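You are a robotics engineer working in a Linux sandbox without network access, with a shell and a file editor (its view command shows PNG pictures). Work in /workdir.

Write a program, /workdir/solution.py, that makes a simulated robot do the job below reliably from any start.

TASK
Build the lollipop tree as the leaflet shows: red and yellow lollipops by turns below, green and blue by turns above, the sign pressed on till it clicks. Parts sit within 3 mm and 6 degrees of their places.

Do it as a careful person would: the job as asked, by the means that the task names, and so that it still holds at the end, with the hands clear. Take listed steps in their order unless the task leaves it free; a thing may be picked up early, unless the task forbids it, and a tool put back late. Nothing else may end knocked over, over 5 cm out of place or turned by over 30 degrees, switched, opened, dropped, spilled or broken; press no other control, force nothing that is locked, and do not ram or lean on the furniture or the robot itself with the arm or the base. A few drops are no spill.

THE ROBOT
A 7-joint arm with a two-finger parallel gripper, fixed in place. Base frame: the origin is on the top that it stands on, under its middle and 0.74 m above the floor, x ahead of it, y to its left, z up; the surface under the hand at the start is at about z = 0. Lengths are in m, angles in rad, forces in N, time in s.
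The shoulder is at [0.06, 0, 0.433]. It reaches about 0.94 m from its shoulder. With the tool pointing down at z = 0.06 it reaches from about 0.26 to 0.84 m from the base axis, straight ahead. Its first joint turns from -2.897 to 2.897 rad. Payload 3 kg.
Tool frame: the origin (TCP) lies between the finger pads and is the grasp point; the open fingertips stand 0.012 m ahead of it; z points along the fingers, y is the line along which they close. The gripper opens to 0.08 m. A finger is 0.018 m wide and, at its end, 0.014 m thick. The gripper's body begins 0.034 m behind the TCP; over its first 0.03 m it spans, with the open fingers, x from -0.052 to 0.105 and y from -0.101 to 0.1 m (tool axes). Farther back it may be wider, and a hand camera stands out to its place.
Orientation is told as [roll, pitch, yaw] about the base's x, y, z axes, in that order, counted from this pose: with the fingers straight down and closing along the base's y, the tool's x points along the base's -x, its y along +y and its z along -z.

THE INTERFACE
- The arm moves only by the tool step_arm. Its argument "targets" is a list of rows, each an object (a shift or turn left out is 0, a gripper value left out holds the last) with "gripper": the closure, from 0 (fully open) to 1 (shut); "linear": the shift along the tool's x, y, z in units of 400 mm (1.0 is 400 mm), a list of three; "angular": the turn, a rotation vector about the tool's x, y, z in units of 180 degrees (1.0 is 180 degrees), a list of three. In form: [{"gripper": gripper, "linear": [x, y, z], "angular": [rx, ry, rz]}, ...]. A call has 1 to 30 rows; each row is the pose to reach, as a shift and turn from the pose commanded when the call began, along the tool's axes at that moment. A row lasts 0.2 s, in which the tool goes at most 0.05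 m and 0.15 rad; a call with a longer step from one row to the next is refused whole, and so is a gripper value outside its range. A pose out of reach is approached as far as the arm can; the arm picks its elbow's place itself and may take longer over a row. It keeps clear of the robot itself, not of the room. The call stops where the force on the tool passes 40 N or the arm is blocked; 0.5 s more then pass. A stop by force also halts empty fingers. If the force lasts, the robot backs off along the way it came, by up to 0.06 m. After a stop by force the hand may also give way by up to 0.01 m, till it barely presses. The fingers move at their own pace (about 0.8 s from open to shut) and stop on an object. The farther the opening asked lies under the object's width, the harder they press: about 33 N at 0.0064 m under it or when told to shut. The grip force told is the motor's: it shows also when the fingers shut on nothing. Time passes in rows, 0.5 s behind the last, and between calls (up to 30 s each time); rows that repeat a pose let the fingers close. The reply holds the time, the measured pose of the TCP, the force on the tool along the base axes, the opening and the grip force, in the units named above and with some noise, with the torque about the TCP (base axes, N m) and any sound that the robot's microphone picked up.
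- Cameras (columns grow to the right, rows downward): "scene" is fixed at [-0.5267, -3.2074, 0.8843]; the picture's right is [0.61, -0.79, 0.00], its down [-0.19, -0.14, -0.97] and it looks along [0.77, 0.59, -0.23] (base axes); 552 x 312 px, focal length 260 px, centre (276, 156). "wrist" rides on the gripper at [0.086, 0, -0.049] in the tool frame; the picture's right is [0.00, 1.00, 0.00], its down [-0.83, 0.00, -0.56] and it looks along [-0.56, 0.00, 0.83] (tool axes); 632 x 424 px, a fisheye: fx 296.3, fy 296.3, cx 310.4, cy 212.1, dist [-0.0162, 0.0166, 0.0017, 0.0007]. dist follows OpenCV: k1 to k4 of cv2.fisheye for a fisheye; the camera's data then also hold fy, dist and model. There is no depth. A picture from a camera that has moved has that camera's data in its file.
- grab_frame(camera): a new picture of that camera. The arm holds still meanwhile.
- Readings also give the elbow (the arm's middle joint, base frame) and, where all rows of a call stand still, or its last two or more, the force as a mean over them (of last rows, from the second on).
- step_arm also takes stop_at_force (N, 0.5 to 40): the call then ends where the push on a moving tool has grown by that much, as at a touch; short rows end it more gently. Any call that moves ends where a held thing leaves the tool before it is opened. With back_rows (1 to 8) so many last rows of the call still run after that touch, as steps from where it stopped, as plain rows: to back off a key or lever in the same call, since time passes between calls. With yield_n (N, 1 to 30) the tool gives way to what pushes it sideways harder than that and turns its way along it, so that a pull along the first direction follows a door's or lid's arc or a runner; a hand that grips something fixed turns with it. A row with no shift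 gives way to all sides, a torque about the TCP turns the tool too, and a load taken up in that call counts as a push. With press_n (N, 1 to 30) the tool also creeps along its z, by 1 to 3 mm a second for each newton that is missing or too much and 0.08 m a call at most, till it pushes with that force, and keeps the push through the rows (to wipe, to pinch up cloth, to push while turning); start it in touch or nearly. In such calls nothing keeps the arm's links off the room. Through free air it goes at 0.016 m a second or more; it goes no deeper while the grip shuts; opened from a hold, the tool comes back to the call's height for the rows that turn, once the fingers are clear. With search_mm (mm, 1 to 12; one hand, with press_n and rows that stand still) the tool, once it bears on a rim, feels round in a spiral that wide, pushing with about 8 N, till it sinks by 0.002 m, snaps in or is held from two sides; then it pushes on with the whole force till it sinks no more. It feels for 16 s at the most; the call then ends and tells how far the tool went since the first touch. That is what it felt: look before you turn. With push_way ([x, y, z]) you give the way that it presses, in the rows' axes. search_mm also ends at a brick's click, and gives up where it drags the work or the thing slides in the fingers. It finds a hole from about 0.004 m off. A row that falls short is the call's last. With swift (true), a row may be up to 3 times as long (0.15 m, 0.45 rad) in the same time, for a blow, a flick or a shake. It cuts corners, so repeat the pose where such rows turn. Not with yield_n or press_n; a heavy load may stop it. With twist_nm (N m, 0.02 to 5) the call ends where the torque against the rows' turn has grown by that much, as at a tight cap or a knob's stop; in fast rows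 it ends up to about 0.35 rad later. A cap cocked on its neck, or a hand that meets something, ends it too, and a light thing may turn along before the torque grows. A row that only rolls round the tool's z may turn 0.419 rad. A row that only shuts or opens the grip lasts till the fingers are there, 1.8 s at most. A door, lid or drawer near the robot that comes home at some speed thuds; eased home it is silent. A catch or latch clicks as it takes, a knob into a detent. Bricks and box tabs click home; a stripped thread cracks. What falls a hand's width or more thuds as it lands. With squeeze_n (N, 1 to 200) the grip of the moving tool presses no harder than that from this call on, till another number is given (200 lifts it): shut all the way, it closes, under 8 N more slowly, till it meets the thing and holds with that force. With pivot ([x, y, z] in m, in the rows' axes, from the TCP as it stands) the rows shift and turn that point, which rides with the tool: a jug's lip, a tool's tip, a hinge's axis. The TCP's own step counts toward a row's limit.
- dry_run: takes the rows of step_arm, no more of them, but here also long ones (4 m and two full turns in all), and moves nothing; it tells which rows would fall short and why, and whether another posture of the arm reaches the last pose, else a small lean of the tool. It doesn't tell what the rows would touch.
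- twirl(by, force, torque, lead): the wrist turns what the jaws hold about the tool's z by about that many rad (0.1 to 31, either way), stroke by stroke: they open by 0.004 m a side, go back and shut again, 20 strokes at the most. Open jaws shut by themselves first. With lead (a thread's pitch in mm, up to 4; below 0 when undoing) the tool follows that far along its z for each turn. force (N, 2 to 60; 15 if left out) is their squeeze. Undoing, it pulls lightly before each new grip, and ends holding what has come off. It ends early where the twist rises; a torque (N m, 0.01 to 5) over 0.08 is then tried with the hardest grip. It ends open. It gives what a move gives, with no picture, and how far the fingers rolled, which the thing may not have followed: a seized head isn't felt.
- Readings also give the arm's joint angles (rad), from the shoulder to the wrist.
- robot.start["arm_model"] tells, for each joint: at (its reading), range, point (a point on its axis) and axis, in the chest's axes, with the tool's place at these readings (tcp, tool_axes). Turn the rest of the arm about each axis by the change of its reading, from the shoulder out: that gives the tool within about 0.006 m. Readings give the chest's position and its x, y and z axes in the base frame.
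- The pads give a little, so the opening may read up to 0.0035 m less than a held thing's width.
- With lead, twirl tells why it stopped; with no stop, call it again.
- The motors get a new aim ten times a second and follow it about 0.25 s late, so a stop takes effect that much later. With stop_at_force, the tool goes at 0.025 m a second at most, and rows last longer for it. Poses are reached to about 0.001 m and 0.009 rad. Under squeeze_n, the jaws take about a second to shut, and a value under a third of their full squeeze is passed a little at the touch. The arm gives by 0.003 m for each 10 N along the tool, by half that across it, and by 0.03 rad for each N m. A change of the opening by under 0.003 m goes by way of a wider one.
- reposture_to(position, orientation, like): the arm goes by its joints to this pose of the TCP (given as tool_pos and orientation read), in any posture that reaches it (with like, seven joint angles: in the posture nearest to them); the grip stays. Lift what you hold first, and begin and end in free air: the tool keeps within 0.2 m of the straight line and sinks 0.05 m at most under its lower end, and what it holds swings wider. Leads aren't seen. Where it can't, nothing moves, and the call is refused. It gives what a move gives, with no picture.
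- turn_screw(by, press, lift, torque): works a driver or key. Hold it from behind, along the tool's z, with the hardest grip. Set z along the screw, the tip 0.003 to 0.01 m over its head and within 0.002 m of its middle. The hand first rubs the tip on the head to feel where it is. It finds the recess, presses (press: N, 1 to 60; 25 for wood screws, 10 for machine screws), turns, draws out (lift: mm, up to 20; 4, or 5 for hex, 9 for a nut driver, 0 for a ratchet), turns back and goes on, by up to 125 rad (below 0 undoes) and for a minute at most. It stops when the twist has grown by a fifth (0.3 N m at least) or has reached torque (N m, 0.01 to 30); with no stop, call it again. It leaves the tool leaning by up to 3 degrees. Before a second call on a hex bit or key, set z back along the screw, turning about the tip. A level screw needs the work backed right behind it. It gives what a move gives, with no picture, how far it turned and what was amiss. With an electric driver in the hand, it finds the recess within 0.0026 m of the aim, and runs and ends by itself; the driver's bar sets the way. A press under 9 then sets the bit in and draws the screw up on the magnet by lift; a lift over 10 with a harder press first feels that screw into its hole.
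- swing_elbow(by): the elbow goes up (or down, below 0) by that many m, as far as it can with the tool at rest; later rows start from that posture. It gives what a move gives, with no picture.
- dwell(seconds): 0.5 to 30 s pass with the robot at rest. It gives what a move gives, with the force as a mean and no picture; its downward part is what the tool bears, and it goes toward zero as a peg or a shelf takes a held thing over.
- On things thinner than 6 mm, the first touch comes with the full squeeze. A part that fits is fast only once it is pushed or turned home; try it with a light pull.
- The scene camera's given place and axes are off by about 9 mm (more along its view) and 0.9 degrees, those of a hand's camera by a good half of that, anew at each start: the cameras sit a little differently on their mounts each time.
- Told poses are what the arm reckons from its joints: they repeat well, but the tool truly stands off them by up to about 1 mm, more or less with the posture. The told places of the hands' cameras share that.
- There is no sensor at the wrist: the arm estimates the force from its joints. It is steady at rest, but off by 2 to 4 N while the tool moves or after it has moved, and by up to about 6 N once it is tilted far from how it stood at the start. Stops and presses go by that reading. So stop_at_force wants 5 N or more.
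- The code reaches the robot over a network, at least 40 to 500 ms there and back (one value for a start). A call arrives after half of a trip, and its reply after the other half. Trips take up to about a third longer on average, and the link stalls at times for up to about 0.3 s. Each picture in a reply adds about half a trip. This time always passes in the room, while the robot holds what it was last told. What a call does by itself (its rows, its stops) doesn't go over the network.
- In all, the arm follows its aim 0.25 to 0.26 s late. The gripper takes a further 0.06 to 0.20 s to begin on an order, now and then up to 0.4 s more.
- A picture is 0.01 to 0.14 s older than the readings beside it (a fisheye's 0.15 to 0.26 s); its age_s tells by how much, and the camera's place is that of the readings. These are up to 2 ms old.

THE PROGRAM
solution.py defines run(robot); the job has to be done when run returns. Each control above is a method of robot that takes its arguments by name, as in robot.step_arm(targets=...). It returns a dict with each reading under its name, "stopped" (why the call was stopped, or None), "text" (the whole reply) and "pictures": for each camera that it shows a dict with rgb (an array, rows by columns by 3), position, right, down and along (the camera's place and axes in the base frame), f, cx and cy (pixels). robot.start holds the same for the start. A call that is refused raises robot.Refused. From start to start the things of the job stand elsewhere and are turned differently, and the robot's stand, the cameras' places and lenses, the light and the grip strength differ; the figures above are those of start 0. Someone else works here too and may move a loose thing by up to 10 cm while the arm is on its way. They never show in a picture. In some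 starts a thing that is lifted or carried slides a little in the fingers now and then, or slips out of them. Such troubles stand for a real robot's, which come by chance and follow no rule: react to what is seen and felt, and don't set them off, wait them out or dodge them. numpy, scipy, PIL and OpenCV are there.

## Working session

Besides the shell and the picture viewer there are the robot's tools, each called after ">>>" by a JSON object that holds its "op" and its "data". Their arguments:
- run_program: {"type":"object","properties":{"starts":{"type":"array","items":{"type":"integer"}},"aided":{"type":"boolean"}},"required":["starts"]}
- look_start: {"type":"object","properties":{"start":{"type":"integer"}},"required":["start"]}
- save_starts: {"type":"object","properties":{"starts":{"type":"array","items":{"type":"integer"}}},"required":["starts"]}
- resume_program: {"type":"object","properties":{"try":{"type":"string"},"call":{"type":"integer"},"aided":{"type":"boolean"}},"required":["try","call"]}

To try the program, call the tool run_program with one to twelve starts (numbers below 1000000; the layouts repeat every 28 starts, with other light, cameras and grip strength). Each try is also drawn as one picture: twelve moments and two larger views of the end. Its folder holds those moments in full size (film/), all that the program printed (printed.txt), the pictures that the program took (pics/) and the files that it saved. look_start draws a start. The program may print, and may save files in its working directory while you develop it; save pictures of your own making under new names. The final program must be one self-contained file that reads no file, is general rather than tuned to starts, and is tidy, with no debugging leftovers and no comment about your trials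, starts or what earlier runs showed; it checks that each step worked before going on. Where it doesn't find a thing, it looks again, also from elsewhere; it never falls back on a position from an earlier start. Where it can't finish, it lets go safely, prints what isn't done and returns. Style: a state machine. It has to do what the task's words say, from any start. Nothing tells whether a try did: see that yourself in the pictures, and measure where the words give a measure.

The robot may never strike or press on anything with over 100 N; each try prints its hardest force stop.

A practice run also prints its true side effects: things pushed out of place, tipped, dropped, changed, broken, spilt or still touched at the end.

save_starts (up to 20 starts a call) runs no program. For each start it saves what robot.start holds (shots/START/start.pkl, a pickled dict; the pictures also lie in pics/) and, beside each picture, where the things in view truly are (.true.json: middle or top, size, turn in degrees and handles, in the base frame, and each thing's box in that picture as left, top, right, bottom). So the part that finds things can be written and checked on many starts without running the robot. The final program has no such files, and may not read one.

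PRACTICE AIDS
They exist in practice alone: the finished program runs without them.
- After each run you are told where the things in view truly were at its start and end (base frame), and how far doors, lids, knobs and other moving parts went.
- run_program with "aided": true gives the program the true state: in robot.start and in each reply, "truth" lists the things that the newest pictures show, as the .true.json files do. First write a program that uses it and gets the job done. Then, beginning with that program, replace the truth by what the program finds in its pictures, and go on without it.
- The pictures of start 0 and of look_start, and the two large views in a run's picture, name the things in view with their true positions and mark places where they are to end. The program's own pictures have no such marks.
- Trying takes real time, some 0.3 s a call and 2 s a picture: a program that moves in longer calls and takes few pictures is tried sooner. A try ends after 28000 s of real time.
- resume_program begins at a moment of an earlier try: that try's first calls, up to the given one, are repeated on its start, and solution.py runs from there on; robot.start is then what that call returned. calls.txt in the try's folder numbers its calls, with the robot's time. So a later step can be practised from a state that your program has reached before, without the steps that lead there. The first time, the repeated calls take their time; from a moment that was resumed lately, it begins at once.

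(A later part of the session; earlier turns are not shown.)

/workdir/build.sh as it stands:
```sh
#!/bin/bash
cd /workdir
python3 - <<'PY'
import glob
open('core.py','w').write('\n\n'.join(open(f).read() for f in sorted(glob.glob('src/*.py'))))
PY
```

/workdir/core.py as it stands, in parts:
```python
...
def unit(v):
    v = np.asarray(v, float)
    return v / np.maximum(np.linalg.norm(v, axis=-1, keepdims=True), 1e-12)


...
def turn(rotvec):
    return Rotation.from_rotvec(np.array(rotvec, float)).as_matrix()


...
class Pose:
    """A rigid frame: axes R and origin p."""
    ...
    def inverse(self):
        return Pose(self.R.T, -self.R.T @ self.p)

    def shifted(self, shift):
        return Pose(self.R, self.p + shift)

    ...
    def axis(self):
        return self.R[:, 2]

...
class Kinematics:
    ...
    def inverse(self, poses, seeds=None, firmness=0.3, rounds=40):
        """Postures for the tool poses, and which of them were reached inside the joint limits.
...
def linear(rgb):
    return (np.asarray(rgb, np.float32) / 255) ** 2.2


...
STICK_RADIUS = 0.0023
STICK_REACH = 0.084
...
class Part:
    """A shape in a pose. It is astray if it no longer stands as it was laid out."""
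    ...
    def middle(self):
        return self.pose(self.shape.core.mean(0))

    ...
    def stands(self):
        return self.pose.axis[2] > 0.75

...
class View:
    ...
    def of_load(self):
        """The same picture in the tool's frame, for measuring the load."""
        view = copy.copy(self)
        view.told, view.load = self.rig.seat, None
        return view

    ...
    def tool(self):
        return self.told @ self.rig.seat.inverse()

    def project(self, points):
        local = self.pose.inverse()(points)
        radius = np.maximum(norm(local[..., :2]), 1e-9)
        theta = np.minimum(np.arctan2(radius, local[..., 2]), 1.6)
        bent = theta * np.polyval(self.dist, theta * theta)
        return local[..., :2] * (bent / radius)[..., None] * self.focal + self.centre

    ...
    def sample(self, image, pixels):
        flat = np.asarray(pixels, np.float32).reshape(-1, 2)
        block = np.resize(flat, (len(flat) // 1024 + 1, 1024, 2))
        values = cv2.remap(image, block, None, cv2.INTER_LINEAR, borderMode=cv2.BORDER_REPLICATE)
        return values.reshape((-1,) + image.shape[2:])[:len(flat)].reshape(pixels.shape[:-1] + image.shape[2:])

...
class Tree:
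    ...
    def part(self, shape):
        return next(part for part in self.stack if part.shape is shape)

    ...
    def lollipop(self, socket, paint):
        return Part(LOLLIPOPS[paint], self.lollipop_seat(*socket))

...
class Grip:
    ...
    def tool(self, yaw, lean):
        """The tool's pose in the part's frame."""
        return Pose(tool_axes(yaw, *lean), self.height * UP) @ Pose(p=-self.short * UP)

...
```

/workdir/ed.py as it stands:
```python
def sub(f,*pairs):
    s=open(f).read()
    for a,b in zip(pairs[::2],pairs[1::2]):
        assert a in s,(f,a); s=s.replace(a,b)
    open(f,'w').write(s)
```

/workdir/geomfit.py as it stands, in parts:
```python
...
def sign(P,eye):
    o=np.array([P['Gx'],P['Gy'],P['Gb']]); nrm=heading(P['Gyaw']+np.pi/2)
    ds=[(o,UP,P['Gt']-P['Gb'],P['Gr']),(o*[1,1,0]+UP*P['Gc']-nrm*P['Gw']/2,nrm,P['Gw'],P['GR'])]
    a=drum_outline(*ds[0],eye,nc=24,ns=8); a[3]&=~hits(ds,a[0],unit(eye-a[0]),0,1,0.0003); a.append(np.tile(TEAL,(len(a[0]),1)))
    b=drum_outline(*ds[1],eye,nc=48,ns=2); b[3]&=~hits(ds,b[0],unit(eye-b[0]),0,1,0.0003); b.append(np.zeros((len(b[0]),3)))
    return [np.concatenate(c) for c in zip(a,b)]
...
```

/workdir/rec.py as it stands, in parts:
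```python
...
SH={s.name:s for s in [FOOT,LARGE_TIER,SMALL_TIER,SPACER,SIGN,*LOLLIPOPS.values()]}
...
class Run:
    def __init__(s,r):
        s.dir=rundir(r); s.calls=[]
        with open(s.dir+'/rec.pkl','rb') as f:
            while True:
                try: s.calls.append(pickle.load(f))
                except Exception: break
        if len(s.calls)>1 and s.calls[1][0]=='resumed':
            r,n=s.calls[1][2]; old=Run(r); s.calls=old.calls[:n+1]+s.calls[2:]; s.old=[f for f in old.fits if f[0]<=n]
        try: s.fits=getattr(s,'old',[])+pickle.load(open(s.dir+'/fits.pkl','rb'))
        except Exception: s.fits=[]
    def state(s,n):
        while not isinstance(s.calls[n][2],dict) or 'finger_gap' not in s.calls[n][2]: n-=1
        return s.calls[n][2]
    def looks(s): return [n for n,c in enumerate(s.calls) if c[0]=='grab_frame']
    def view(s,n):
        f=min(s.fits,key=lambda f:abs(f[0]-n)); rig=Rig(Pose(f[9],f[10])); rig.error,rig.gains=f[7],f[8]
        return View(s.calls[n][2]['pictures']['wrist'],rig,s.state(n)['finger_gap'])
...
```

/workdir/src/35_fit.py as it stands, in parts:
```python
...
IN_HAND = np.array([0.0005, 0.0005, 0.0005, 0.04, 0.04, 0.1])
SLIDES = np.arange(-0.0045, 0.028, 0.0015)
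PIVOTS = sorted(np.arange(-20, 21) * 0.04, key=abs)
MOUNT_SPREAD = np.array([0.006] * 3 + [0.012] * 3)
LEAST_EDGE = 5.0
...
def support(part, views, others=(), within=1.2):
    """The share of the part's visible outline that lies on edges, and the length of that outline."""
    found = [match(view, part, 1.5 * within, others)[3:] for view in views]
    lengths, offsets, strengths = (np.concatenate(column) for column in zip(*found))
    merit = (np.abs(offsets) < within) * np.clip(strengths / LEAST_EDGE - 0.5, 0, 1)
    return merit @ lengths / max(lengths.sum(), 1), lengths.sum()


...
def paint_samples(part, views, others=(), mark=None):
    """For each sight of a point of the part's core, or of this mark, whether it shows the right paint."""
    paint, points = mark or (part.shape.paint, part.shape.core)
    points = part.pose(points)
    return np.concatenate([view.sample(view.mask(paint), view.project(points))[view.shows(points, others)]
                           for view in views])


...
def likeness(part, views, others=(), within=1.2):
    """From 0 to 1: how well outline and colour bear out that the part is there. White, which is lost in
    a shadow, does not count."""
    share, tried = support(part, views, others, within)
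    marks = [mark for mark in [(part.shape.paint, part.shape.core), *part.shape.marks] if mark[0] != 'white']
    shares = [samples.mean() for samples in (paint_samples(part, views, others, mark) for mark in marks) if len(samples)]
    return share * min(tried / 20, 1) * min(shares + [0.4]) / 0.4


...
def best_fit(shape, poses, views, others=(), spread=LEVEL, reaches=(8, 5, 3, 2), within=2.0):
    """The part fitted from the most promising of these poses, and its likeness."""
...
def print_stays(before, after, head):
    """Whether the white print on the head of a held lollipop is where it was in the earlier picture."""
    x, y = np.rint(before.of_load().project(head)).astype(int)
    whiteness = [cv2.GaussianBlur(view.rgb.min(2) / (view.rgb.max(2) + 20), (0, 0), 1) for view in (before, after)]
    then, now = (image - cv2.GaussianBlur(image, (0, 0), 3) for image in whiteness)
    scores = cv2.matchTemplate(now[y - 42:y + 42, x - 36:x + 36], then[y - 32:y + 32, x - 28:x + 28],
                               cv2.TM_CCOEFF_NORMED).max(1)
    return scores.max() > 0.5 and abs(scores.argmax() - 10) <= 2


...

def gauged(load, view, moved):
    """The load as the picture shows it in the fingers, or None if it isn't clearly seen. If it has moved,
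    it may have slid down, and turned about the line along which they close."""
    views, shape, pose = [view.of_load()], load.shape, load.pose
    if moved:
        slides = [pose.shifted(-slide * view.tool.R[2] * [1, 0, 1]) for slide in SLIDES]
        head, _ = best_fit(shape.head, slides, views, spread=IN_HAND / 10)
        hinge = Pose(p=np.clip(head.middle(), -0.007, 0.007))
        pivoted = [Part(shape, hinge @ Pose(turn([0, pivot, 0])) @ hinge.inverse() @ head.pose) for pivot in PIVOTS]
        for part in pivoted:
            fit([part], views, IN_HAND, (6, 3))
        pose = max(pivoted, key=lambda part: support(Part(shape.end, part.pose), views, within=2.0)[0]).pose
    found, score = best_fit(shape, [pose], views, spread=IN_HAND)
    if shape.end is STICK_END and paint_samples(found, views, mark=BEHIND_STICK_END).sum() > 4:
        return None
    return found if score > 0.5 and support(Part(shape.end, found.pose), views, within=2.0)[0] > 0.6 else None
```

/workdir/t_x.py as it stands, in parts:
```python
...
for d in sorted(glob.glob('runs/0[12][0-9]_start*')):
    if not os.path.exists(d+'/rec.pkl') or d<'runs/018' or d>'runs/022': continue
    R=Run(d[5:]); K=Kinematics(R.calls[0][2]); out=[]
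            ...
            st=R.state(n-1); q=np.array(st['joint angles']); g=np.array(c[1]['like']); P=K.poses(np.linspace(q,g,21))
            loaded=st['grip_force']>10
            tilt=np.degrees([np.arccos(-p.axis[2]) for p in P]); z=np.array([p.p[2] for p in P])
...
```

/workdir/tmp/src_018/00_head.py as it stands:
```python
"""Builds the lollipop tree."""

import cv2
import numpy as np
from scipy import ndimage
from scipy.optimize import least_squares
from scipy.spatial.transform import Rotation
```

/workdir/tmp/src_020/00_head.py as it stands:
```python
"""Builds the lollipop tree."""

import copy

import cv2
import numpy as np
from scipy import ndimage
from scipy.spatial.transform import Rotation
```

```bash
cd /workdir && python3 - <<'E'
from ed import sub
sub('src/35_fit.py',"""PIVOTS = sorted(np.arange(-20, 21) * 0.04, key=abs)
""","""SWINGS = turn([(0.014 * roll, 0.014 * pitch, 0) for roll in range(-20, 21) for pitch in range(-57, 58)])
""",
"""    \"\"\"From 0 to 1: how well outline and colour bear out that the part is there. White, which is lost in
    a shadow, does not count.\"\"\"
    share, tried = support(part, views, others, within)
    marks = [mark for mark in [(part.shape.paint, part.shape.core), *part.shape.marks] if mark[0] != 'white']
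    shares = [samples.mean() for samples in (paint_samples(part, views, others, mark) for mark in marks) if len(samples)]
    return share * min(tried / 20, 1) * min(shares + [0.4]) / 0.4
""","""    \"\"\"From 0 to 1: how well outline and colour bear out that the part is there. White, which is lost in
    a shadow, does not count, nor do the marks of a standing part, which hides them from above.\"\"\"
    share, tried = support(part, views, others, within)
    marks = [(part.shape.paint, part.shape.core), *([] if part.stands() else part.shape.marks)]
    samples = [paint_samples(part, views, others, mark) for mark in marks if mark[0] != 'white']
    return share * min(tried / 20, 1) * min([seen.mean() for seen in samples if len(seen)] + [0.4]) / 0.4
""")
s=open('src/35_fit.py').read()
s=s[:s.index('def gauged')]+'''def along_streak(lollipop, view):
    """A held lollipop's pose, swung about its head so that the stick lies on the pale streak in the
    picture and ends with it; and how clearly that end stands out, from 0 to 1."""
    rgb = cv2.GaussianBlur(view.rgb, (0, 0), 0.7) * view.rig.gains.astype(np.float32)
    paleness = np.clip((rgb.min(2) / (rgb.max(2) + 1) - 0.64) / 0.2, 0, 1)
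    ways = -SWINGS @ lollipop.axis
    tips = lollipop.p + STICK_REACH * ways
    rays = unit(tips - view.pose.p)
    beside = unit(np.cross(rays, ways))
    onward = np.cross(beside, rays)
    ends = tips + onward * STICK_RADIUS * np.abs(np.sum(rays * ways, 1, keepdims=True))
    shaft, within, beyond, flanks = (view.sample(paleness, view.project(np.array(points))).mean(0) for points in (
        [lollipop.p + reach * ways for reach in np.linspace(0.04, 0.08, 9)],
        [ends - step * onward for step in (0.0005, 0.001, 0.002, 0.003)],
        [ends + step * onward for step in (0.0005, 0.001, 0.002, 0.003)],
        [ends - step * onward + side * beside for step in (0.002, 0.005, 0.008) for side in (-0.003, 0.003)]))
    clearness = np.minimum(shaft, within) - np.maximum(beyond, flanks)
    best = np.argmax(clearness + 0.2 * (within - beyond - flanks))
    return Pose(SWINGS[best] @ lollipop.R, lollipop.p), clearness[best]


def gauged(load, view, moved):
    """The load as the picture shows it in the fingers, or None if it isn't clearly seen. If it has moved,
    it may have slid down, and turned about the line along which they close."""
    views, shape = [view.of_load()], load.shape
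    slides = [load.pose.shifted(-slide * view.tool.R[2] * [1, 0, 1]) for slide in (SLIDES if moved else [0])]
    head, score = best_fit(shape.head, slides, views, spread=IN_HAND * [1, 1, 1, 0.01, 0.01, 0.01])
    if shape.head is shape:
        hinge = Pose(p=np.clip(head.middle(), -0.007, 0.007))
        poses = [hinge @ Pose(turn([0, pivot, 0])) @ hinge.inverse() @ head.pose for pivot in (PIVOTS if moved else [0])]
        found, score = best_fit(shape, poses, views, spread=IN_HAND)
        return found if score > 0.6 else None
    pose, clearness = along_streak(head.pose, views[0])
    return Part(shape, pose) if score > 0.5 and clearness > 0.4 else None
'''
s=s.replace("SWINGS =","PIVOTS = np.arange(-8, 9) * 0.08\nSWINGS =")
open('src/35_fit.py','w').write(s)
E
./build.sh
cat > mkheld.py <<'E'
from rec import *
import os
out=[]
for d in sorted(glob.glob('runs/0[0-9][0-9]_start*')):
    if not os.path.exists(d+'/fits.pkl') or d<'runs/018': continue
    R=Run(d[5:]); cur=None
    for n,c in enumerate(R.calls):
        if c[0]=='grab_frame':
            st=R.state(n); held=st['grip_force']>10 and st['finger_gap']>0.004
            if not held: cur=None; last=n; continue
            if cur is None:
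                f=[f for f in R.fits if f[0]>=n and f[1].endswith('*')]
                if not f or f[0][0]>n+1: continue
                f=f[0]; v=R.view(last); v.light=None; v.rgb=v.rgb.astype(np.uint8)
                cur=dict(tag=d[5:].replace('_start','s'),name=f[1][:-1].replace('head','lollipop'),prior=(f[4],f[5]),views=[],contact=v,cn=last); out.append(cur)
            if len(cur['views'])<14:
                v=R.view(n); v.light=None; v.rgb=v.rgb.astype(np.uint8); cur['views'].append((n,v))
pickle.dump(out,open('tmp/held2.pk','wb')); print(len(out),sum(len(g['views']) for g in out))
E
python3 mkheld.py
cat > t_g4.py <<'E'
from rec import *
import time
G=pickle.load(open('tmp/held2.pk','rb'))
def fix(v): v.rgb=v.rgb.astype(np.float32); v.light=linear(v.rgb); v.masks={}; return v
def tip(p): return p([0,0,-STICK_REACH])
if __name__=='__main__':
  for g in G:
    if 'lol' not in g['name']: continue
    load=Part(SH[g['name']],Pose(*g['prior'])); row=f"{g['tag']}:{g['views'][0][0]:<4} {g['name'][:3]} p{np.arctan2(-load.pose.axis[0],-load.pose.axis[2]):4.1f} "
    for n,v in g['views'][:9]:
        v=fix(v); vs=[v.of_load()]
        head,s=best_fit(load.shape.head,[load.pose],vs,spread=IN_HAND*[1,1,1,.01,.01,.01])
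        pose,c=along_streak(head.pose,vs[0]); d=load.pose.inverse()(tip(pose))*1000
        row+=f' |{int(s*9.9)} {int(max(c,0)*9.9)}'+(f' {d[1]*np.sign(load.pose.R[1,1]) if 0 else (tip(pose)-tip(load.pose))@np.cross([0,1,0],-load.pose.axis)*1000:4.1f},{(tip(pose)-tip(load.pose))[1]*1000:4.1f}' if c>.3 else '')
        v.light=None
    print(row,flush=True)
E
time python3 t_g4.py
```

```text
75 522
020s3:175  yel p-0.2  |7 7 -1.6, 0.3 |9 5 41.5,16.4 |7 4 43.1, 3.8 |7 3 37.8, 7.1
020s3:205  red p-0.2  |7 7 -1.5, 1.2 |7 4 44.5,-15.0 |7 7 -1.5, 1.2 |7 4 50.0,-8.1 |7 6 -1.5, 1.2 |6 5 35.0,-21.8 |6 5 33.9,-21.8 |7 4 -56.2,-2.9 |7 3 19.0,15.2
020s3:341  red p 0.7  |6 9  0.0,-0.9
020s3:386  red p 0.8  |6 4 45.7, 1.8 |5 4  7.7,-9.2 |6 4 -23.8, 9.5 |6 3 -21.7, 7.6 |7 4 48.6, 1.2 |6 2 |6 2
020s3:470  red p 1.0  |8 1 |8 1 |8 5 -3.2, 3.2 |8 1 |8 1 |8 2 |9 5 -2.2, 3.0 |8 1 |7 7 -2.5, 2.4
020s6:168  yel p-0.2  |6 4 -2.6,-0.4 |7 5 -56.8,-17.5 |7 5 -56.8,-16.6 |6 4 -2.6, 0.7 |6 5 40.2,-8.7 |6 4 34.9,-11.9 |6 3 -2.6, 0.7 |5 5 -55.2,-10.0 |5 5 -55.2,-10.0
020s6:277  red p-0.2  |7 7 -0.1, 0.4 |5 3 42.8,17.7 |8 7 -0.1, 0.5 |6 4 -44.0, 0.6 |7 6 -43.8,-0.5 |7 6 -43.9,-0.6 |8 6 -43.9,-0.6 |8 4 -43.9,-0.5 |7 6 -44.1, 0.3
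020s6:445  yel p-0.2  |7 8  1.1, 0.1 |8 4 47.3,-6.6 |6 3 44.3,-11.4 |6 2 |7 8  1.0, 0.1 |7 4 47.2, 7.4 |7 8  1.0, 0.1 |7 3 11.3,-14.6 |7 3 56.6,17.2
020s6:624  red p-0.3  |8 8  0.2, 0.7 |9 5 -32.2,-10.4 |8 8  0.1, 0.7 |8 6 -32.3,-10.4 |9 5 -32.3,-10.2 |9 5 -32.3,-10.2
020s6:663  red p-0.4  |8 6 -26.9,-11.5 |8 5 -27.1,-11.5 |9 6 -26.9,-11.5 |8 5 -27.1,-11.5 |9 6 -27.0,-11.5 |7 5 -27.1,-11.5 |7 5 -27.1,-11.5 |9 3 -27.1,-11.6 |8 6 -27.0,-11.6
020s6:814  yel p 0.2  |6 5 -3.3, 1.5 |7 5 59.4,-6.1 |6 5 45.8,-19.6 |6 5 -3.3, 1.5 |7 6 51.4,-10.5 |6 4 48.7,-8.9 |6 2
020s6:854  red p-0.3  |7 7 -0.6,-0.4 |7 5 41.9,-4.0 |8 4 -48.3,10.3 |8 4 47.2,16.8 |7 3 44.9,20.2
020s6:883  yel p 0.4  |7 6 -3.4, 0.9 |4 3 -17.3, 7.8 |7 6 -3.4, 1.0 |4 4 52.0,-15.8 |4 4 47.2,-16.2 |7 7 -3.4, 1.0 |5 2 |5 2 -47.4,17.3 |5 2
020s6:992  gre p-0.2  |7 7  1.0,-0.8 |7 5 59.7,-10.6 |7 7  1.0,-0.8 |6 4 -43.7, 4.4 |7 7  1.0,-0.8 |6 5 -43.8, 4.7 |6 5 -44.0, 3.8 |6 5 -43.7, 4.7 |7 4 -43.9, 4.7
020s6:1123 blu p-0.2  |7 6 -2.5, 0.2 |6 5 -57.7,-18.9 |7 6 -2.6, 1.4 |7 5 -57.0, 0.3 |6 5 -56.8, 0.2 |6 6 -56.7, 0.0 |6 6 -56.8, 0.2 |6 5 -56.9, 0.1
020s6:1165 blu p 0.4  |9 6 -3.7, 1.6 |9 7 -2.6, 0.6 |9 3 -58.5,22.0 |9 4 -56.9,15.4
020s6:1192 gre p 0.4  |6 8  0.0,-0.7 |9 1 |6 8  0.0,-0.7 |9 6 -20.3,-12.0 |7 8  0.1,-0.8 |9 4 -28.0,-13.5 |9 4 -28.0,-14.5 |7 7 -30.4,23.0 |9 7  1.4, 0.3
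021s19:267  red p-0.2  |7 7 -0.3, 1.0 |6 4 44.2,-19.5 |6 5 39.3,-21.0 |6 5 38.0,-23.2 |6 4 37.5,-18.7
021s19:298  yel p-0.3  |6 5 -1.2, 0.6 |7 4 46.5, 6.3 |6 4 37.0,-13.4 |6 4 44.3,13.3 |6 4 44.2,14.4 |7 3 40.9,16.6
021s19:377  yel p-0.2  |8 7 -1.6,-0.4 |7 6 -47.2, 4.8 |8 5 -48.0, 4.7 |8 5 -48.0, 4.7 |8 5 -48.0, 4.7 |8 6 -47.0,-1.5
021s19:410  red p-0.2  |6 5 -10.9,-2.4 |7 3 47.9,21.5 |7 4 34.7,-23.1 |7 3 38.3,-18.5 |7 3 31.9,-19.9
021s19:438  red p 0.5  |6 7 -2.5,-0.3 |6 7 -6.8,-11.9 |6 6 22.1,-8.8 |8 2 23.2, 2.5 |7 6 -1.3, 0.5 |7 7 -2.4, 1.6 |8 2 |7 8 -2.3,-0.3 |7 2
021s19:520  yel p 0.6  |3 9  1.2,-0.2 |2 8  2.4,-0.2 |3 6  2.3, 1.1 |6 6  2.3, 1.7 |1 3  1.2, 4.0 |0 3 -19.2,11.5 |0 2 |0 2 |3 2
021s19:575  yel p 0.6  |3 4 -24.7,20.7 |3 5 -3.4,17.5 |2 4 24.2,15.2 |4 7 -3.5,-1.1 |6 7 -2.2, 0.7 |6 7 -3.4, 1.6 |8 3 -38.6,-14.5 |8 8 -3.5,-0.5 |6 3 -48.4,-3.6
021s19:673  red p-0.0  |7 6 -1.1,-0.8 |7 7  0.1,-0.8 |7 7  0.1,-0.8 |7 7  0.1,-0.8 |8 2 |8 2 |8 3  1.1, 6.4 |7 5 -0.0,-0.7 |5 1
021s19:739  gre p-0.2  |7 7 -1.5,-0.4 |6 7 -60.2,11.9 |6 8 -60.4,11.6 |6 8 -60.4,11.5 |7 9 -60.4,11.6 |6 9 -60.3,11.5
021s19:772  blu p 0.0  |7 6 -46.6, 7.6 |5 3 -45.6,-9.0 |6 4 50.7,-19.6 |5 3 51.7,-18.3 |7 2
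021s19:800  blu p 0.8  |3 3 -1.4, 0.7 |9 4 -27.8,12.5 |9 6 -1.0, 0.9 |9 5 -29.5,15.5 |9 4 -26.6,12.4 |8 6 -0.0, 0.9 |4 8 -0.2, 1.5 |8 6 -53.5,20.1 |3 8 -1.3, 0.4
021s19:887  gre p 0.8  |9 2 |9 1 |9 2 |9 8  1.3, 0.4 |9 7  1.3, 1.1 |8 7  1.2, 1.0 |8 3 -48.0, 6.6 |7 8  1.0, 0.2 |7 2
021s3:201  yel p-0.2  |7 7 -1.2, 1.0 |8 5 -40.7,10.3 |7 5 -40.8,10.3 |7 5 -40.7,10.3
021s3:231  red p-0.2  |7 7 -1.6, 0.1 |6 5 39.2,19.5 |6 4 34.8,23.1 |6 4 41.9, 9.3 |6 2
021s3:262  red p-0.2  |7 2 |8 5 44.0, 9.5 |7 4 33.1,21.0 |7 4 33.0,21.0 |7 4 40.0,10.7 |7 3 38.8,-13.5
021s3:295  yel p-0.2  |6 3 -2.5,-0.4 |8 3 43.2,-10.7 |7 2 |7 3 35.4,-19.9 |7 3 35.4,-19.9 |8 2
021s3:444  yel p 0.6  |1 6  1.2,-1.1 |2 6  2.4,-1.1 |2 8 32.0, 9.5 |1 6 52.7, 7.7 |2 7  3.3, 0.7 |3 7  3.2, 1.5 |2 1 |3 8 -0.3, 2.5 |3 2
021s3:583  yel p 0.4  |2 5 38.5,-0.7 |9 7 28.8, 0.5 |7 3 27.7,-1.4 |8 3 28.8, 0.5 |9 8 28.8,-0.4 |8 8 28.8, 0.4 |3 5 -40.9,-14.6 |4 4 -54.4,-20.2 |3 4 -53.6,-20.3
021s3:817  red p 0.6  |9 6  0.2,-1.2 |9 7 -14.7,-9.4 |9 7  1.4, 0.7 |9 7  1.4, 0.9 |9 2 |9 8  1.1,-0.3 |9 2 |5 2 |8 2
021s6:265  yel p-0.2  |6 4 -2.7, 0.2 |8 7 -2.7,-0.8 |8 3 38.3,21.1 |5 3 35.0,23.4 |6 3 33.9,23.4 |5 3 34.3,-15.0
021s6:299  red p-0.2  |8 7 -43.8, 0.1 |8 7 -43.8, 0.1 |8 6 -44.0, 0.1 |8 7 -44.0, 0.1
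021s6:328  red p-0.3  |8 8 -0.1,-0.2 |6 4 41.4,-3.6 |8 4 -33.4,-5.2 |7 4 -33.4,-5.2 |7 3 -33.4,-5.3
021s6:401  yel p-0.2  |6 7  0.1,-0.1 |6 6 -56.0,-4.0 |7 6 -56.8,-4.9 |8 6 -55.9,-3.9
021s6:429  red p-0.4  |8 8 -1.6, 0.7 |8 4 -43.3,10.1 |8 4 -43.2, 9.2 |8 3 -43.2, 9.1 |8 4 -43.2, 9.1 |8 4 -43.3, 9.1
021s6:460  yel p 0.2  |4 8 -0.1, 0.3 |3 4 42.5,-18.5 |3 5 54.1,-2.0 |3 4 59.2, 6.8 |3 3 54.2,13.5
021s6:488  red p 0.4  |9 9 -1.2, 0.1 |8 6 -12.5,17.5 |8 6 -48.6,18.9 |9 5 -46.6,20.0 |8 5 57.2,-10.4 |8 5 49.2,-8.4
021s6:521  yel p 0.4  |7 6 -3.4, 0.8 |9 2 |4 4 -14.9, 8.0 |3 4 60.3, 5.6 |5 5 52.5, 7.7
021s6:556  gre p-0.2  |7 7  0.9, 0.7 |7 5 -44.0, 3.9 |7 5 -44.0, 3.9 |7 6 -55.2,-17.5
021s6:584  blu p-0.2  |8 8 -1.6, 0.4 |7 5 -58.2,11.0 |7 5 -58.9,13.7 |7 5 -58.9,13.7 |6 6 -58.7,11.6
021s6:656  blu p 0.4  |9 7 -1.1, 0.5 |9 7 -45.6,-17.7 |9 3 44.5,-1.2 |9 3 24.4,-10.3
021s6:684  gre p 0.4  |5 8  2.4, 1.8 |4 7  2.4, 1.6 |4 7  2.4, 1.7 |4 7  2.4, 2.6 |3 5 -24.8,-12.3 |7 8  3.6, 2.7 |5 5  3.6, 2.6 |7 7  2.5, 3.7 |7 3 -31.0, 4.6
real	0m23.722s
user	0m21.278s
sys	0m1.391s
```

```bash
cd /workdir && python3 - <<'E'
s=open('src/35_fit.py').read()
a,b=s.index('def along_streak'),s.index('def gauged')
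s=s[:a]+'''def along_streak(lollipop, view):
    """A held lollipop's pose, swung about its head so that the stick lies on the pale streak in the
    picture and ends with it; and how clearly that streak and its end stand out, from 0 to 1."""
    rgb = cv2.GaussianBlur(view.rgb, (0, 0), 0.7) * view.rig.gains.astype(np.float32)
    paleness = np.clip((rgb.min(2) / (rgb.max(2) + 1) - 0.64) / 0.2, 0, 1)
    eye, ways = view.pose.p, -SWINGS @ lollipop.axis
    shaft = lollipop.p + np.linspace(0.036, STICK_REACH, 14)[:, None, None] * ways
    bare = unit(shaft - eye) @ unit(lollipop.p - eye) < np.cos(0.18)
    rays = unit(shaft[-1] - eye)
    beside = unit(np.cross(rays, ways))
    onward = np.cross(beside, rays)
    ends = shaft[-1] + onward * STICK_RADIUS * np.abs(np.sum(rays * ways, 1, keepdims=True))
    steps = np.array([0.0004, 0.0008, 0.0014, 0.002, 0.003])[:, None, None] * onward
    on, left, right, within, beyond = (view.sample(paleness, view.project(points)) for points in (
        shaft, shaft - 0.003 * beside, shaft + 0.003 * beside, ends - steps, ends + steps))
    streak = np.sum((on - (left + right) / 2) * bare, 0) / np.maximum(bare.sum(0), 8)
    end = np.mean(within - beyond, 0)
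    best = np.argmax(streak + 0.5 * end)
    return Pose(SWINGS[best] @ lollipop.R, lollipop.p), min(streak[best], end[best])


'''+s[b:]
open('src/35_fit.py','w').write(s)
E
./build.sh; python3 t_g4.py
```

```text
020s3:175  yel p-0.2  |7 7 -1.6, 0.3 |9 2 |7 2 |7 1
020s3:205  red p-0.2  |7 7 -1.5, 1.2 |7 1 |7 7 -1.5, 1.2 |7 2 |7 7 -1.5, 1.2 |6 0 |6 0 |7 2 |7 4 -14.5, 4.6
020s3:341  red p 0.7  |6 9  0.0,-0.9
020s3:386  red p 0.8  |6 1 |5 1 |6 2 |6 3 -20.6, 7.5 |7 1 |6 1 |6 0
020s3:470  red p 1.0  |8 3  2.0, 2.4 |8 3  3.1, 2.4 |8 4 -2.1, 3.2 |8 1 |8 1 |8 2 |9 4 -1.1, 3.0 |8 0 |7 8 -1.4, 2.4
020s6:168  yel p-0.2  |6 4 -2.6,-0.4 |7 0 |7 0 |6 4 -2.6,-0.4 |6 1 |6 1 |6 4 -2.6,-0.4 |5 1 |5 1
020s6:277  red p-0.2  |7 8 -0.1, 0.4 |5 1 |8 8 -0.1, 0.5 |6 1 |7 8 -0.2, 0.5 |7 2 |8 2 |8 2 |7 2
020s6:445  yel p-0.2  |7 8  1.1, 0.1 |8 1 |6 1 |6 1 |7 8  1.0, 0.1 |7 2 |7 8  1.0, 0.1 |7 2 |7 2
020s6:624  red p-0.3  |8 8  0.2, 0.7 |9 0 |8 8  0.1, 0.7 |8 0 |9 0 |9 0
020s6:663  red p-0.4  |8 7 -0.2, 0.6 |8 0 |9 7 -0.2, 0.6 |8 0 |9 7 -1.4, 0.6 |7 2 |7 2 |9 3 29.1, 7.3 |8 1
020s6:814  yel p 0.2  |6 6 -2.2, 1.5 |7 4 -56.4, 9.6 |6 3 -57.2, 9.5 |6 6 -2.1, 1.5 |7 4 -57.1,-12.0 |6 3 -45.5,-18.1 |6 4 -55.3,-13.5
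020s6:854  red p-0.3  |7 8 -0.6,-0.4 |7 3 -6.2,-21.3 |8 0 |8 0 |7 0
020s6:883  yel p 0.4  |7 4 -3.4, 2.0 |4 3 -55.4,10.3 |7 4 -2.2, 1.0 |4 2 |4 3 33.3, 2.2 |7 4 -2.2, 1.0 |5 4 52.5, 0.2 |5 3 -50.2,17.3 |5 4 54.3, 0.2
020s6:992  gre p-0.2  |7 8  1.0, 0.4 |7 3 -24.4, 2.7 |7 8  1.0, 0.4 |6 1 |7 8  1.0, 0.4 |6 1 |6 4  0.8,-1.5 |6 2 |7 2
020s6:1123 blu p-0.2  |7 7 -2.5, 1.4 |6 1 |7 7 -2.6, 1.4 |7 2 |6 1 |6 1 |6 2 |6 1
020s6:1165 blu p 0.4  |9 5 -3.7, 1.6 |9 4 -2.6, 0.6 |9 4  2.2, 1.6 |9 2
020s6:1192 gre p 0.4  |6 7  0.0,-0.7 |9 3 50.6, 3.7 |6 7  0.0,-0.7 |9 4 -54.3,12.9 |7 8  1.3, 0.3 |9 0 |9 0 |7 4 -30.4,23.0 |9 3  1.4, 0.3
021s19:267  red p-0.2  |7 8 -0.3, 1.0 |6 0 |6 1 |6 1 |6 0
021s19:298  yel p-0.3  |6 3 -2.4, 1.7 |7 1 |6 1 |6 1 |6 0 |7 0
021s19:377  yel p-0.2  |8 7 -1.6,-0.4 |7 0 |8 0 |8 0 |8 0 |8 0
021s19:410  red p-0.2  |6 5 -13.3,-3.5 |7 2 |7 1 |7 1 |7 2
021s19:438  red p 0.5  |6 5 -2.5,-0.3 |6 4 -1.4,-0.4 |6 3 -2.5,-0.3 |8 1 |7 3 -1.3, 0.5 |7 4 -1.3, 1.6 |8 2 |7 4 -1.1,-0.3 |7 4 47.6, 0.3
021s19:520  yel p 0.6  |3 5  1.2,-0.2 |2 3  2.4,-0.2 |3 4  2.3, 1.1 |6 6  2.3, 1.7 |1 3 -24.3,-5.2 |0 3 11.8, 4.7 |0 2 |0 2 |3 4 -26.4, 5.2
021s19:575  yel p 0.6  |3 4 -17.5,-2.1 |3 3 -3.5,-1.0 |2 3 -3.5,-1.0 |4 3 -2.4,-1.1 |6 4 -2.2, 0.7 |6 5 -2.3, 1.5 |8 2 |8 5 -3.5,-0.5 |6 4 38.6,-0.2
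021s19:673  red p-0.0  |7 7  0.1,-0.8 |7 7  0.1,-0.8 |7 8  0.1,-0.8 |7 8  0.1,-0.8 |8 2 |8 2 |8 4 12.6, 0.6 |7 5 -0.0,-0.7 |5 2
021s19:739  gre p-0.2  |7 7 -1.5,-0.4 |6 0 |6 0 |6 0 |7 0 |6 1
021s19:772  blu p 0.0  |7 5 -44.5,-10.2 |5 3 -45.6,-9.0 |6 2 |5 1 |7 0
021s19:800  blu p 0.8  |3 3 -0.2, 0.7 |9 2 |9 2 |9 4 -9.2,-1.5 |9 2 |8 4 -0.0, 0.9 |4 7 -0.2, 1.5 |8 3 -53.2,-16.9 |3 6 -1.3, 0.4
021s19:887  gre p 0.8  |9 2 |9 1 |9 1 |9 4  2.5, 0.4 |9 5  2.5, 1.1 |8 5  1.2, 1.8 |8 3 -48.0, 6.6 |7 6  1.0, 0.2 |7 5 31.2, 0.9
021s3:201  yel p-0.2  |7 7 -1.2, 1.0 |8 0 |7 1 |7 1
021s3:231  red p-0.2  |7 7 -1.6, 1.2 |6 2 |6 2 |6 2 |6 1
021s3:262  red p-0.2  |7 1 |8 0 |7 1 |7 1 |7 1 |7 0
021s3:295  yel p-0.2  |6 3 -20.3,-22.4 |8 3 -20.0, 5.3 |7 2 |7 1 |7 1 |8 1
021s3:444  yel p 0.6  |1 3 -44.5,12.0 |2 3 -26.7, 9.4 |2 2 |1 2 |2 3  3.3, 0.7 |3 4  3.2, 1.5 |2 2 |3 5 -0.3, 2.5 |3 0
021s3:583  yel p 0.4  |2 7 28.8,-1.7 |9 8 29.9, 0.5 |7 3 28.8,-1.4 |8 2 |9 8 28.8,-0.4 |8 8 29.9, 0.4 |3 3 -27.7,-19.0 |4 3 -54.4,-20.2 |3 3 -53.6,-20.3
021s3:817  red p 0.6  |9 4 -16.2,-1.3 |9 4  0.2,-2.2 |9 4  1.4, 0.7 |9 5  1.4, 1.8 |9 3 -40.8,10.8 |9 6 -0.1,-1.2 |9 4 35.6,-4.2 |5 1 |8 4 31.1,-0.6
021s6:265  yel p-0.2  |6 4 -2.7,-1.0 |8 7 -1.5,-0.8 |8 3 -21.2, 2.6 |5 1 |6 1 |5 2
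021s6:299  red p-0.2  |8 7 -0.2, 0.1 |8 2 |8 0 |8 0
021s6:328  red p-0.3  |8 9 -0.1,-0.2 |6 0 |8 1 |7 1 |7 0
021s6:401  yel p-0.2  |6 7  0.1,-0.1 |6 0 |7 0 |8 0
021s6:429  red p-0.4  |8 8 -1.6, 0.7 |8 0 |8 0 |8 0 |8 0 |8 0
021s6:460  yel p 0.2  |4 9 -0.1, 0.3 |3 1 |3 2 |3 1 |3 4 -52.8,12.3
021s6:488  red p 0.4  |9 8 -1.2, 0.1 |8 2 |8 3 32.6, 3.9 |9 3 32.6, 3.9 |8 3 31.6, 4.9 |8 2
021s6:521  yel p 0.4  |7 4 -3.3, 1.9 |9 3 -59.6,10.1 |4 2 |3 2 |5 1
021s6:556  gre p-0.2  |7 8  0.9, 0.7 |7 3 -29.2,-4.5 |7 1 |7 2
021s6:584  blu p-0.2  |8 8 -1.6, 0.4 |7 4 -29.5,-12.6 |7 0 |7 0 |6 0
021s6:656  blu p 0.4  |9 7 -1.1, 0.5 |9 5 -43.8,-16.6 |9 2 |9 0
021s6:684  gre p 0.4  |5 7  2.4, 1.8 |4 6  2.4, 1.6 |4 5  2.4, 1.7 |4 5  2.4, 1.5 |3 2 |7 5  3.5, 1.6 |5 4  4.7, 3.6 |7 4  3.6, 3.7 |7 5 50.5, 4.6
```

```bash
cd /workdir && wc -l src/* && cat mk.sh build.sh && cat src/00_head.py src/10_geometry.py src/20_kinematics.py
```

```text
    9 src/00_head.py
   88 src/10_geometry.py
   75 src/20_kinematics.py
  191 src/25_shapes.py
   87 src/26_kit.py
   30 src/27_hand.py
  102 src/30_camera.py
  169 src/35_fit.py
  154 src/40_find.py
  142 src/45_tree.py
   84 src/50_arm.py
  164 src/55_plan.py
  114 src/57_grips.py
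  170 src/60_bench.py
  350 src/70_job.py
 1929 total
#!/bin/bash
# mk.sh [run call [state]] ; EXP=file adds an experiment(job)
cd /workdir; ./build.sh; cat core.py harness.py $EXP > solution.py
if [ -n "$1" ]; then echo "_RESUME = ('$1', $2${3:+, '$3'})" >> solution.py; fi
python3 -c "import solution"
#!/bin/bash
cd /workdir
python3 - <<'PY'
import glob
open('core.py','w').write('\n\n'.join(open(f).read() for f in sorted(glob.glob('src/*.py'))))
PY
"""Builds the lollipop tree."""

import copy
import itertools

import cv2
import numpy as np
from scipy import ndimage
from scipy.spatial.transform import Rotation
# ---------------------------------------------------------------- geometry

UP = np.array([0.0, 0.0, 1.0])
FLAT = np.array([1.0, 1.0, 0.0])
TOOL_DOWN = np.diag([-1.0, 1.0, -1.0])


def unit(v):
    v = np.asarray(v, float)
    return v / np.maximum(np.linalg.norm(v, axis=-1, keepdims=True), 1e-12)


def norm(v):
    return np.linalg.norm(v, axis=-1)


def wrap(angle, period=2 * np.pi):
    return (angle + period / 2) % period - period / 2


def turn(rotvec):
    return Rotation.from_rotvec(np.array(rotvec, float)).as_matrix()


def turn_of(matrix):
    return Rotation.from_matrix(matrix).as_rotvec()


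def heading(angle):
    angle = np.asarray(angle, float)
    return np.stack([np.cos(angle), np.sin(angle), np.zeros_like(angle)], -1)


def bearing(v):
    return np.arctan2(v[..., 1], v[..., 0])


def turn_onto(a, b):
    """The smallest rotation that takes direction a to direction b."""
    axis = np.cross(a, b)
    return turn(unit(axis) * np.arctan2(norm(axis), np.dot(a, b)))


class Pose:
    """A rigid frame: axes R and origin p."""

    def __init__(self, R=None, p=(0.0, 0.0, 0.0)):
        self.R = np.eye(3) if R is None else np.array(R, float)
        self.p = np.array(p, float)

    def __matmul__(self, other):
        return Pose(self.R @ other.R, self.R @ other.p + self.p)

    def __call__(self, points):
        return np.asarray(points, float) @ self.R.T + self.p

    def inverse(self):
        return Pose(self.R.T, -self.R.T @ self.p)

    def shifted(self, shift):
        return Pose(self.R, self.p + shift)

    def nudged(self, twist):
        """Shifted by twist[:3] and turned by twist[3:], both along its own axes."""
        return self @ Pose(turn(twist[3:]), twist[:3])

    def towards(self, other, share):
        return Pose(self.R @ turn(share * turn_of(self.R.T @ other.R)), self.p + share * (other.p - self.p))

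    def gap_to(self, other):
        return norm(other.p - self.p), norm(turn_of(self.R.T @ other.R))

    @property
    def axis(self):
        return self.R[:, 2]

    @property
    def yaw(self):
        return bearing(self.R[:, 0])


def upright(position, yaw=0.0):
    return Pose(turn(UP * yaw), position)


def tool_axes(yaw, pitch=0.0, roll=0.0):
    """Tool axes with the camera facing the heading yaw; pitch swings the fingers that way."""
    return turn(UP * yaw) @ turn([roll, 0, 0]) @ turn([0, -pitch, 0]) @ TOOL_DOWN
# ---------------------------------------------------------------- kinematics

JOINT_MARGINS = np.array([0.1, 0.1, 0.1, 0.06, 0.1, 0.06, 0.15])


class Kinematics:
    """Forward and inverse kinematics of the arm, for many postures at once."""

    def __init__(self, start):
        model = start['arm_model']
        chest = Pose(np.array(start['chest axes']).T, start['chest position'])
        self.zero = np.array(model['at'])
        self.low, self.high = np.array(model['range']).T
        self.points = chest(model['point'])
        self.axes = unit(np.array(model['axis']) @ chest.R.T)
        u, _, vt = np.linalg.svd(np.array(model['tool_axes']).T)
        self.tool = chest @ Pose(u @ vt, model['tcp'])
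        self.skew = np.cross(np.eye(3)[None], self.axes[:, None])

    def forward(self, q):
        """Tool axes, tool places, joint points and joint axes for postures q (n x 7)."""
        change = np.atleast_2d(q) - self.zero
        n = len(change)
        R, p = np.tile(np.eye(3), (n, 1, 1)), np.zeros((n, 3))
        points, axes = np.empty((n, 7, 3)), np.empty((n, 7, 3))
        for j, K in enumerate(self.skew):
            points[:, j], axes[:, j] = R @ self.points[j] + p, R @ self.axes[j]
            angle = change[:, j, None, None]
            R = R @ (np.eye(3) + np.sin(angle) * K + (1 - np.cos(angle)) * (K @ K))
            p = points[:, j] - R @ self.points[j]
        return R @ self.tool.R, R @ self.tool.p + p, points, axes

    def poses(self, q):
        return [Pose(R, p) for R, p in zip(*self.forward(q)[:2])]

    def natural(self, poses, twist=0.0):
        """Elbow-up postures, with this twist of the forearm, from which to solve for the poses."""
        R = np.array([pose.R for pose in poses])
        wrist = np.array([pose.p for pose in poses]) - 0.2 * R[:, :, 2]
        q = np.tile([0, 0.4, 0, 2.8, twist, 0.15, 0] if twist else [0, 0.3, 0, 2.1, 0, 0.75, 0], (len(R), 1))
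        q[:, 0] = bearing(wrist - self.points[0])
        middle = (self.low[6] + self.high[6]) / 2
        q[:, 6] = middle + wrap(q[:, 0] - bearing(R[:, :, 1]) + np.pi / 2 - twist - middle)
        return q

    def strain(self, q):
        """How awkward the postures are: near a joint's limit, stretched out or twisted."""
        spare = np.minimum(q - self.low, self.high - q)
        spare[:, 3] = np.minimum(spare[:, 3], q[:, 3] - 0.45)
        return np.sum((np.maximum(0.35 - spare, 0) / 0.25) ** 2, 1) + q[:, [2, 4]] ** 2 @ [0.6, 0.1]

    def inverse(self, poses, seeds=None, firmness=0.3, rounds=40):
        """Postures for the tool poses, and which of them were reached inside the joint limits.
        The firmness weighs the tool's turn against its place."""
        R, p = np.array([t.R for t in poses]), np.array([t.p for t in poses])
        low, high = self.low + JOINT_MARGINS, self.high - JOINT_MARGINS
        q = np.clip(self.natural(poses) if seeds is None else np.array(seeds, float), low, high)
        for k in range(rounds + 1):
            Rq, pq, points, axes = self.forward(q)
            error = np.hstack([p - pq, firmness * turn_of(R @ Rq.transpose(0, 2, 1))])
            if k == rounds:
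                return q, norm(error) < 5e-4
            J = np.concatenate([np.cross(axes, pq[:, None] - points), firmness * axes], 2).transpose(0, 2, 1)
            pull = 0.5 * (np.maximum(low + 0.35 - q, 0) - np.maximum(q - high + 0.35, 0))
            pull[:, [2, 4]] -= [0.3, 0.1] * q[:, [2, 4]]
            pull *= k < rounds - 8
            free = np.ones_like(q)
            for _ in range(2):
                Jf, wish = J * free[:, None], pull * free
                rest = error - (Jf @ wish[..., None])[..., 0]
                gain = np.linalg.solve(Jf @ Jf.transpose(0, 2, 1) + 2e-4 * np.eye(6), rest[..., None])
                step = wish + (Jf.transpose(0, 2, 1) @ gain)[..., 0]
                free = free * ~(((q <= low) & (step < 0)) | ((q >= high) & (step > 0)))
            step *= np.minimum(1, 0.4 / np.maximum(np.abs(step).max(1, keepdims=True), 1e-9))
            q = np.clip(q + step, low, high)
```

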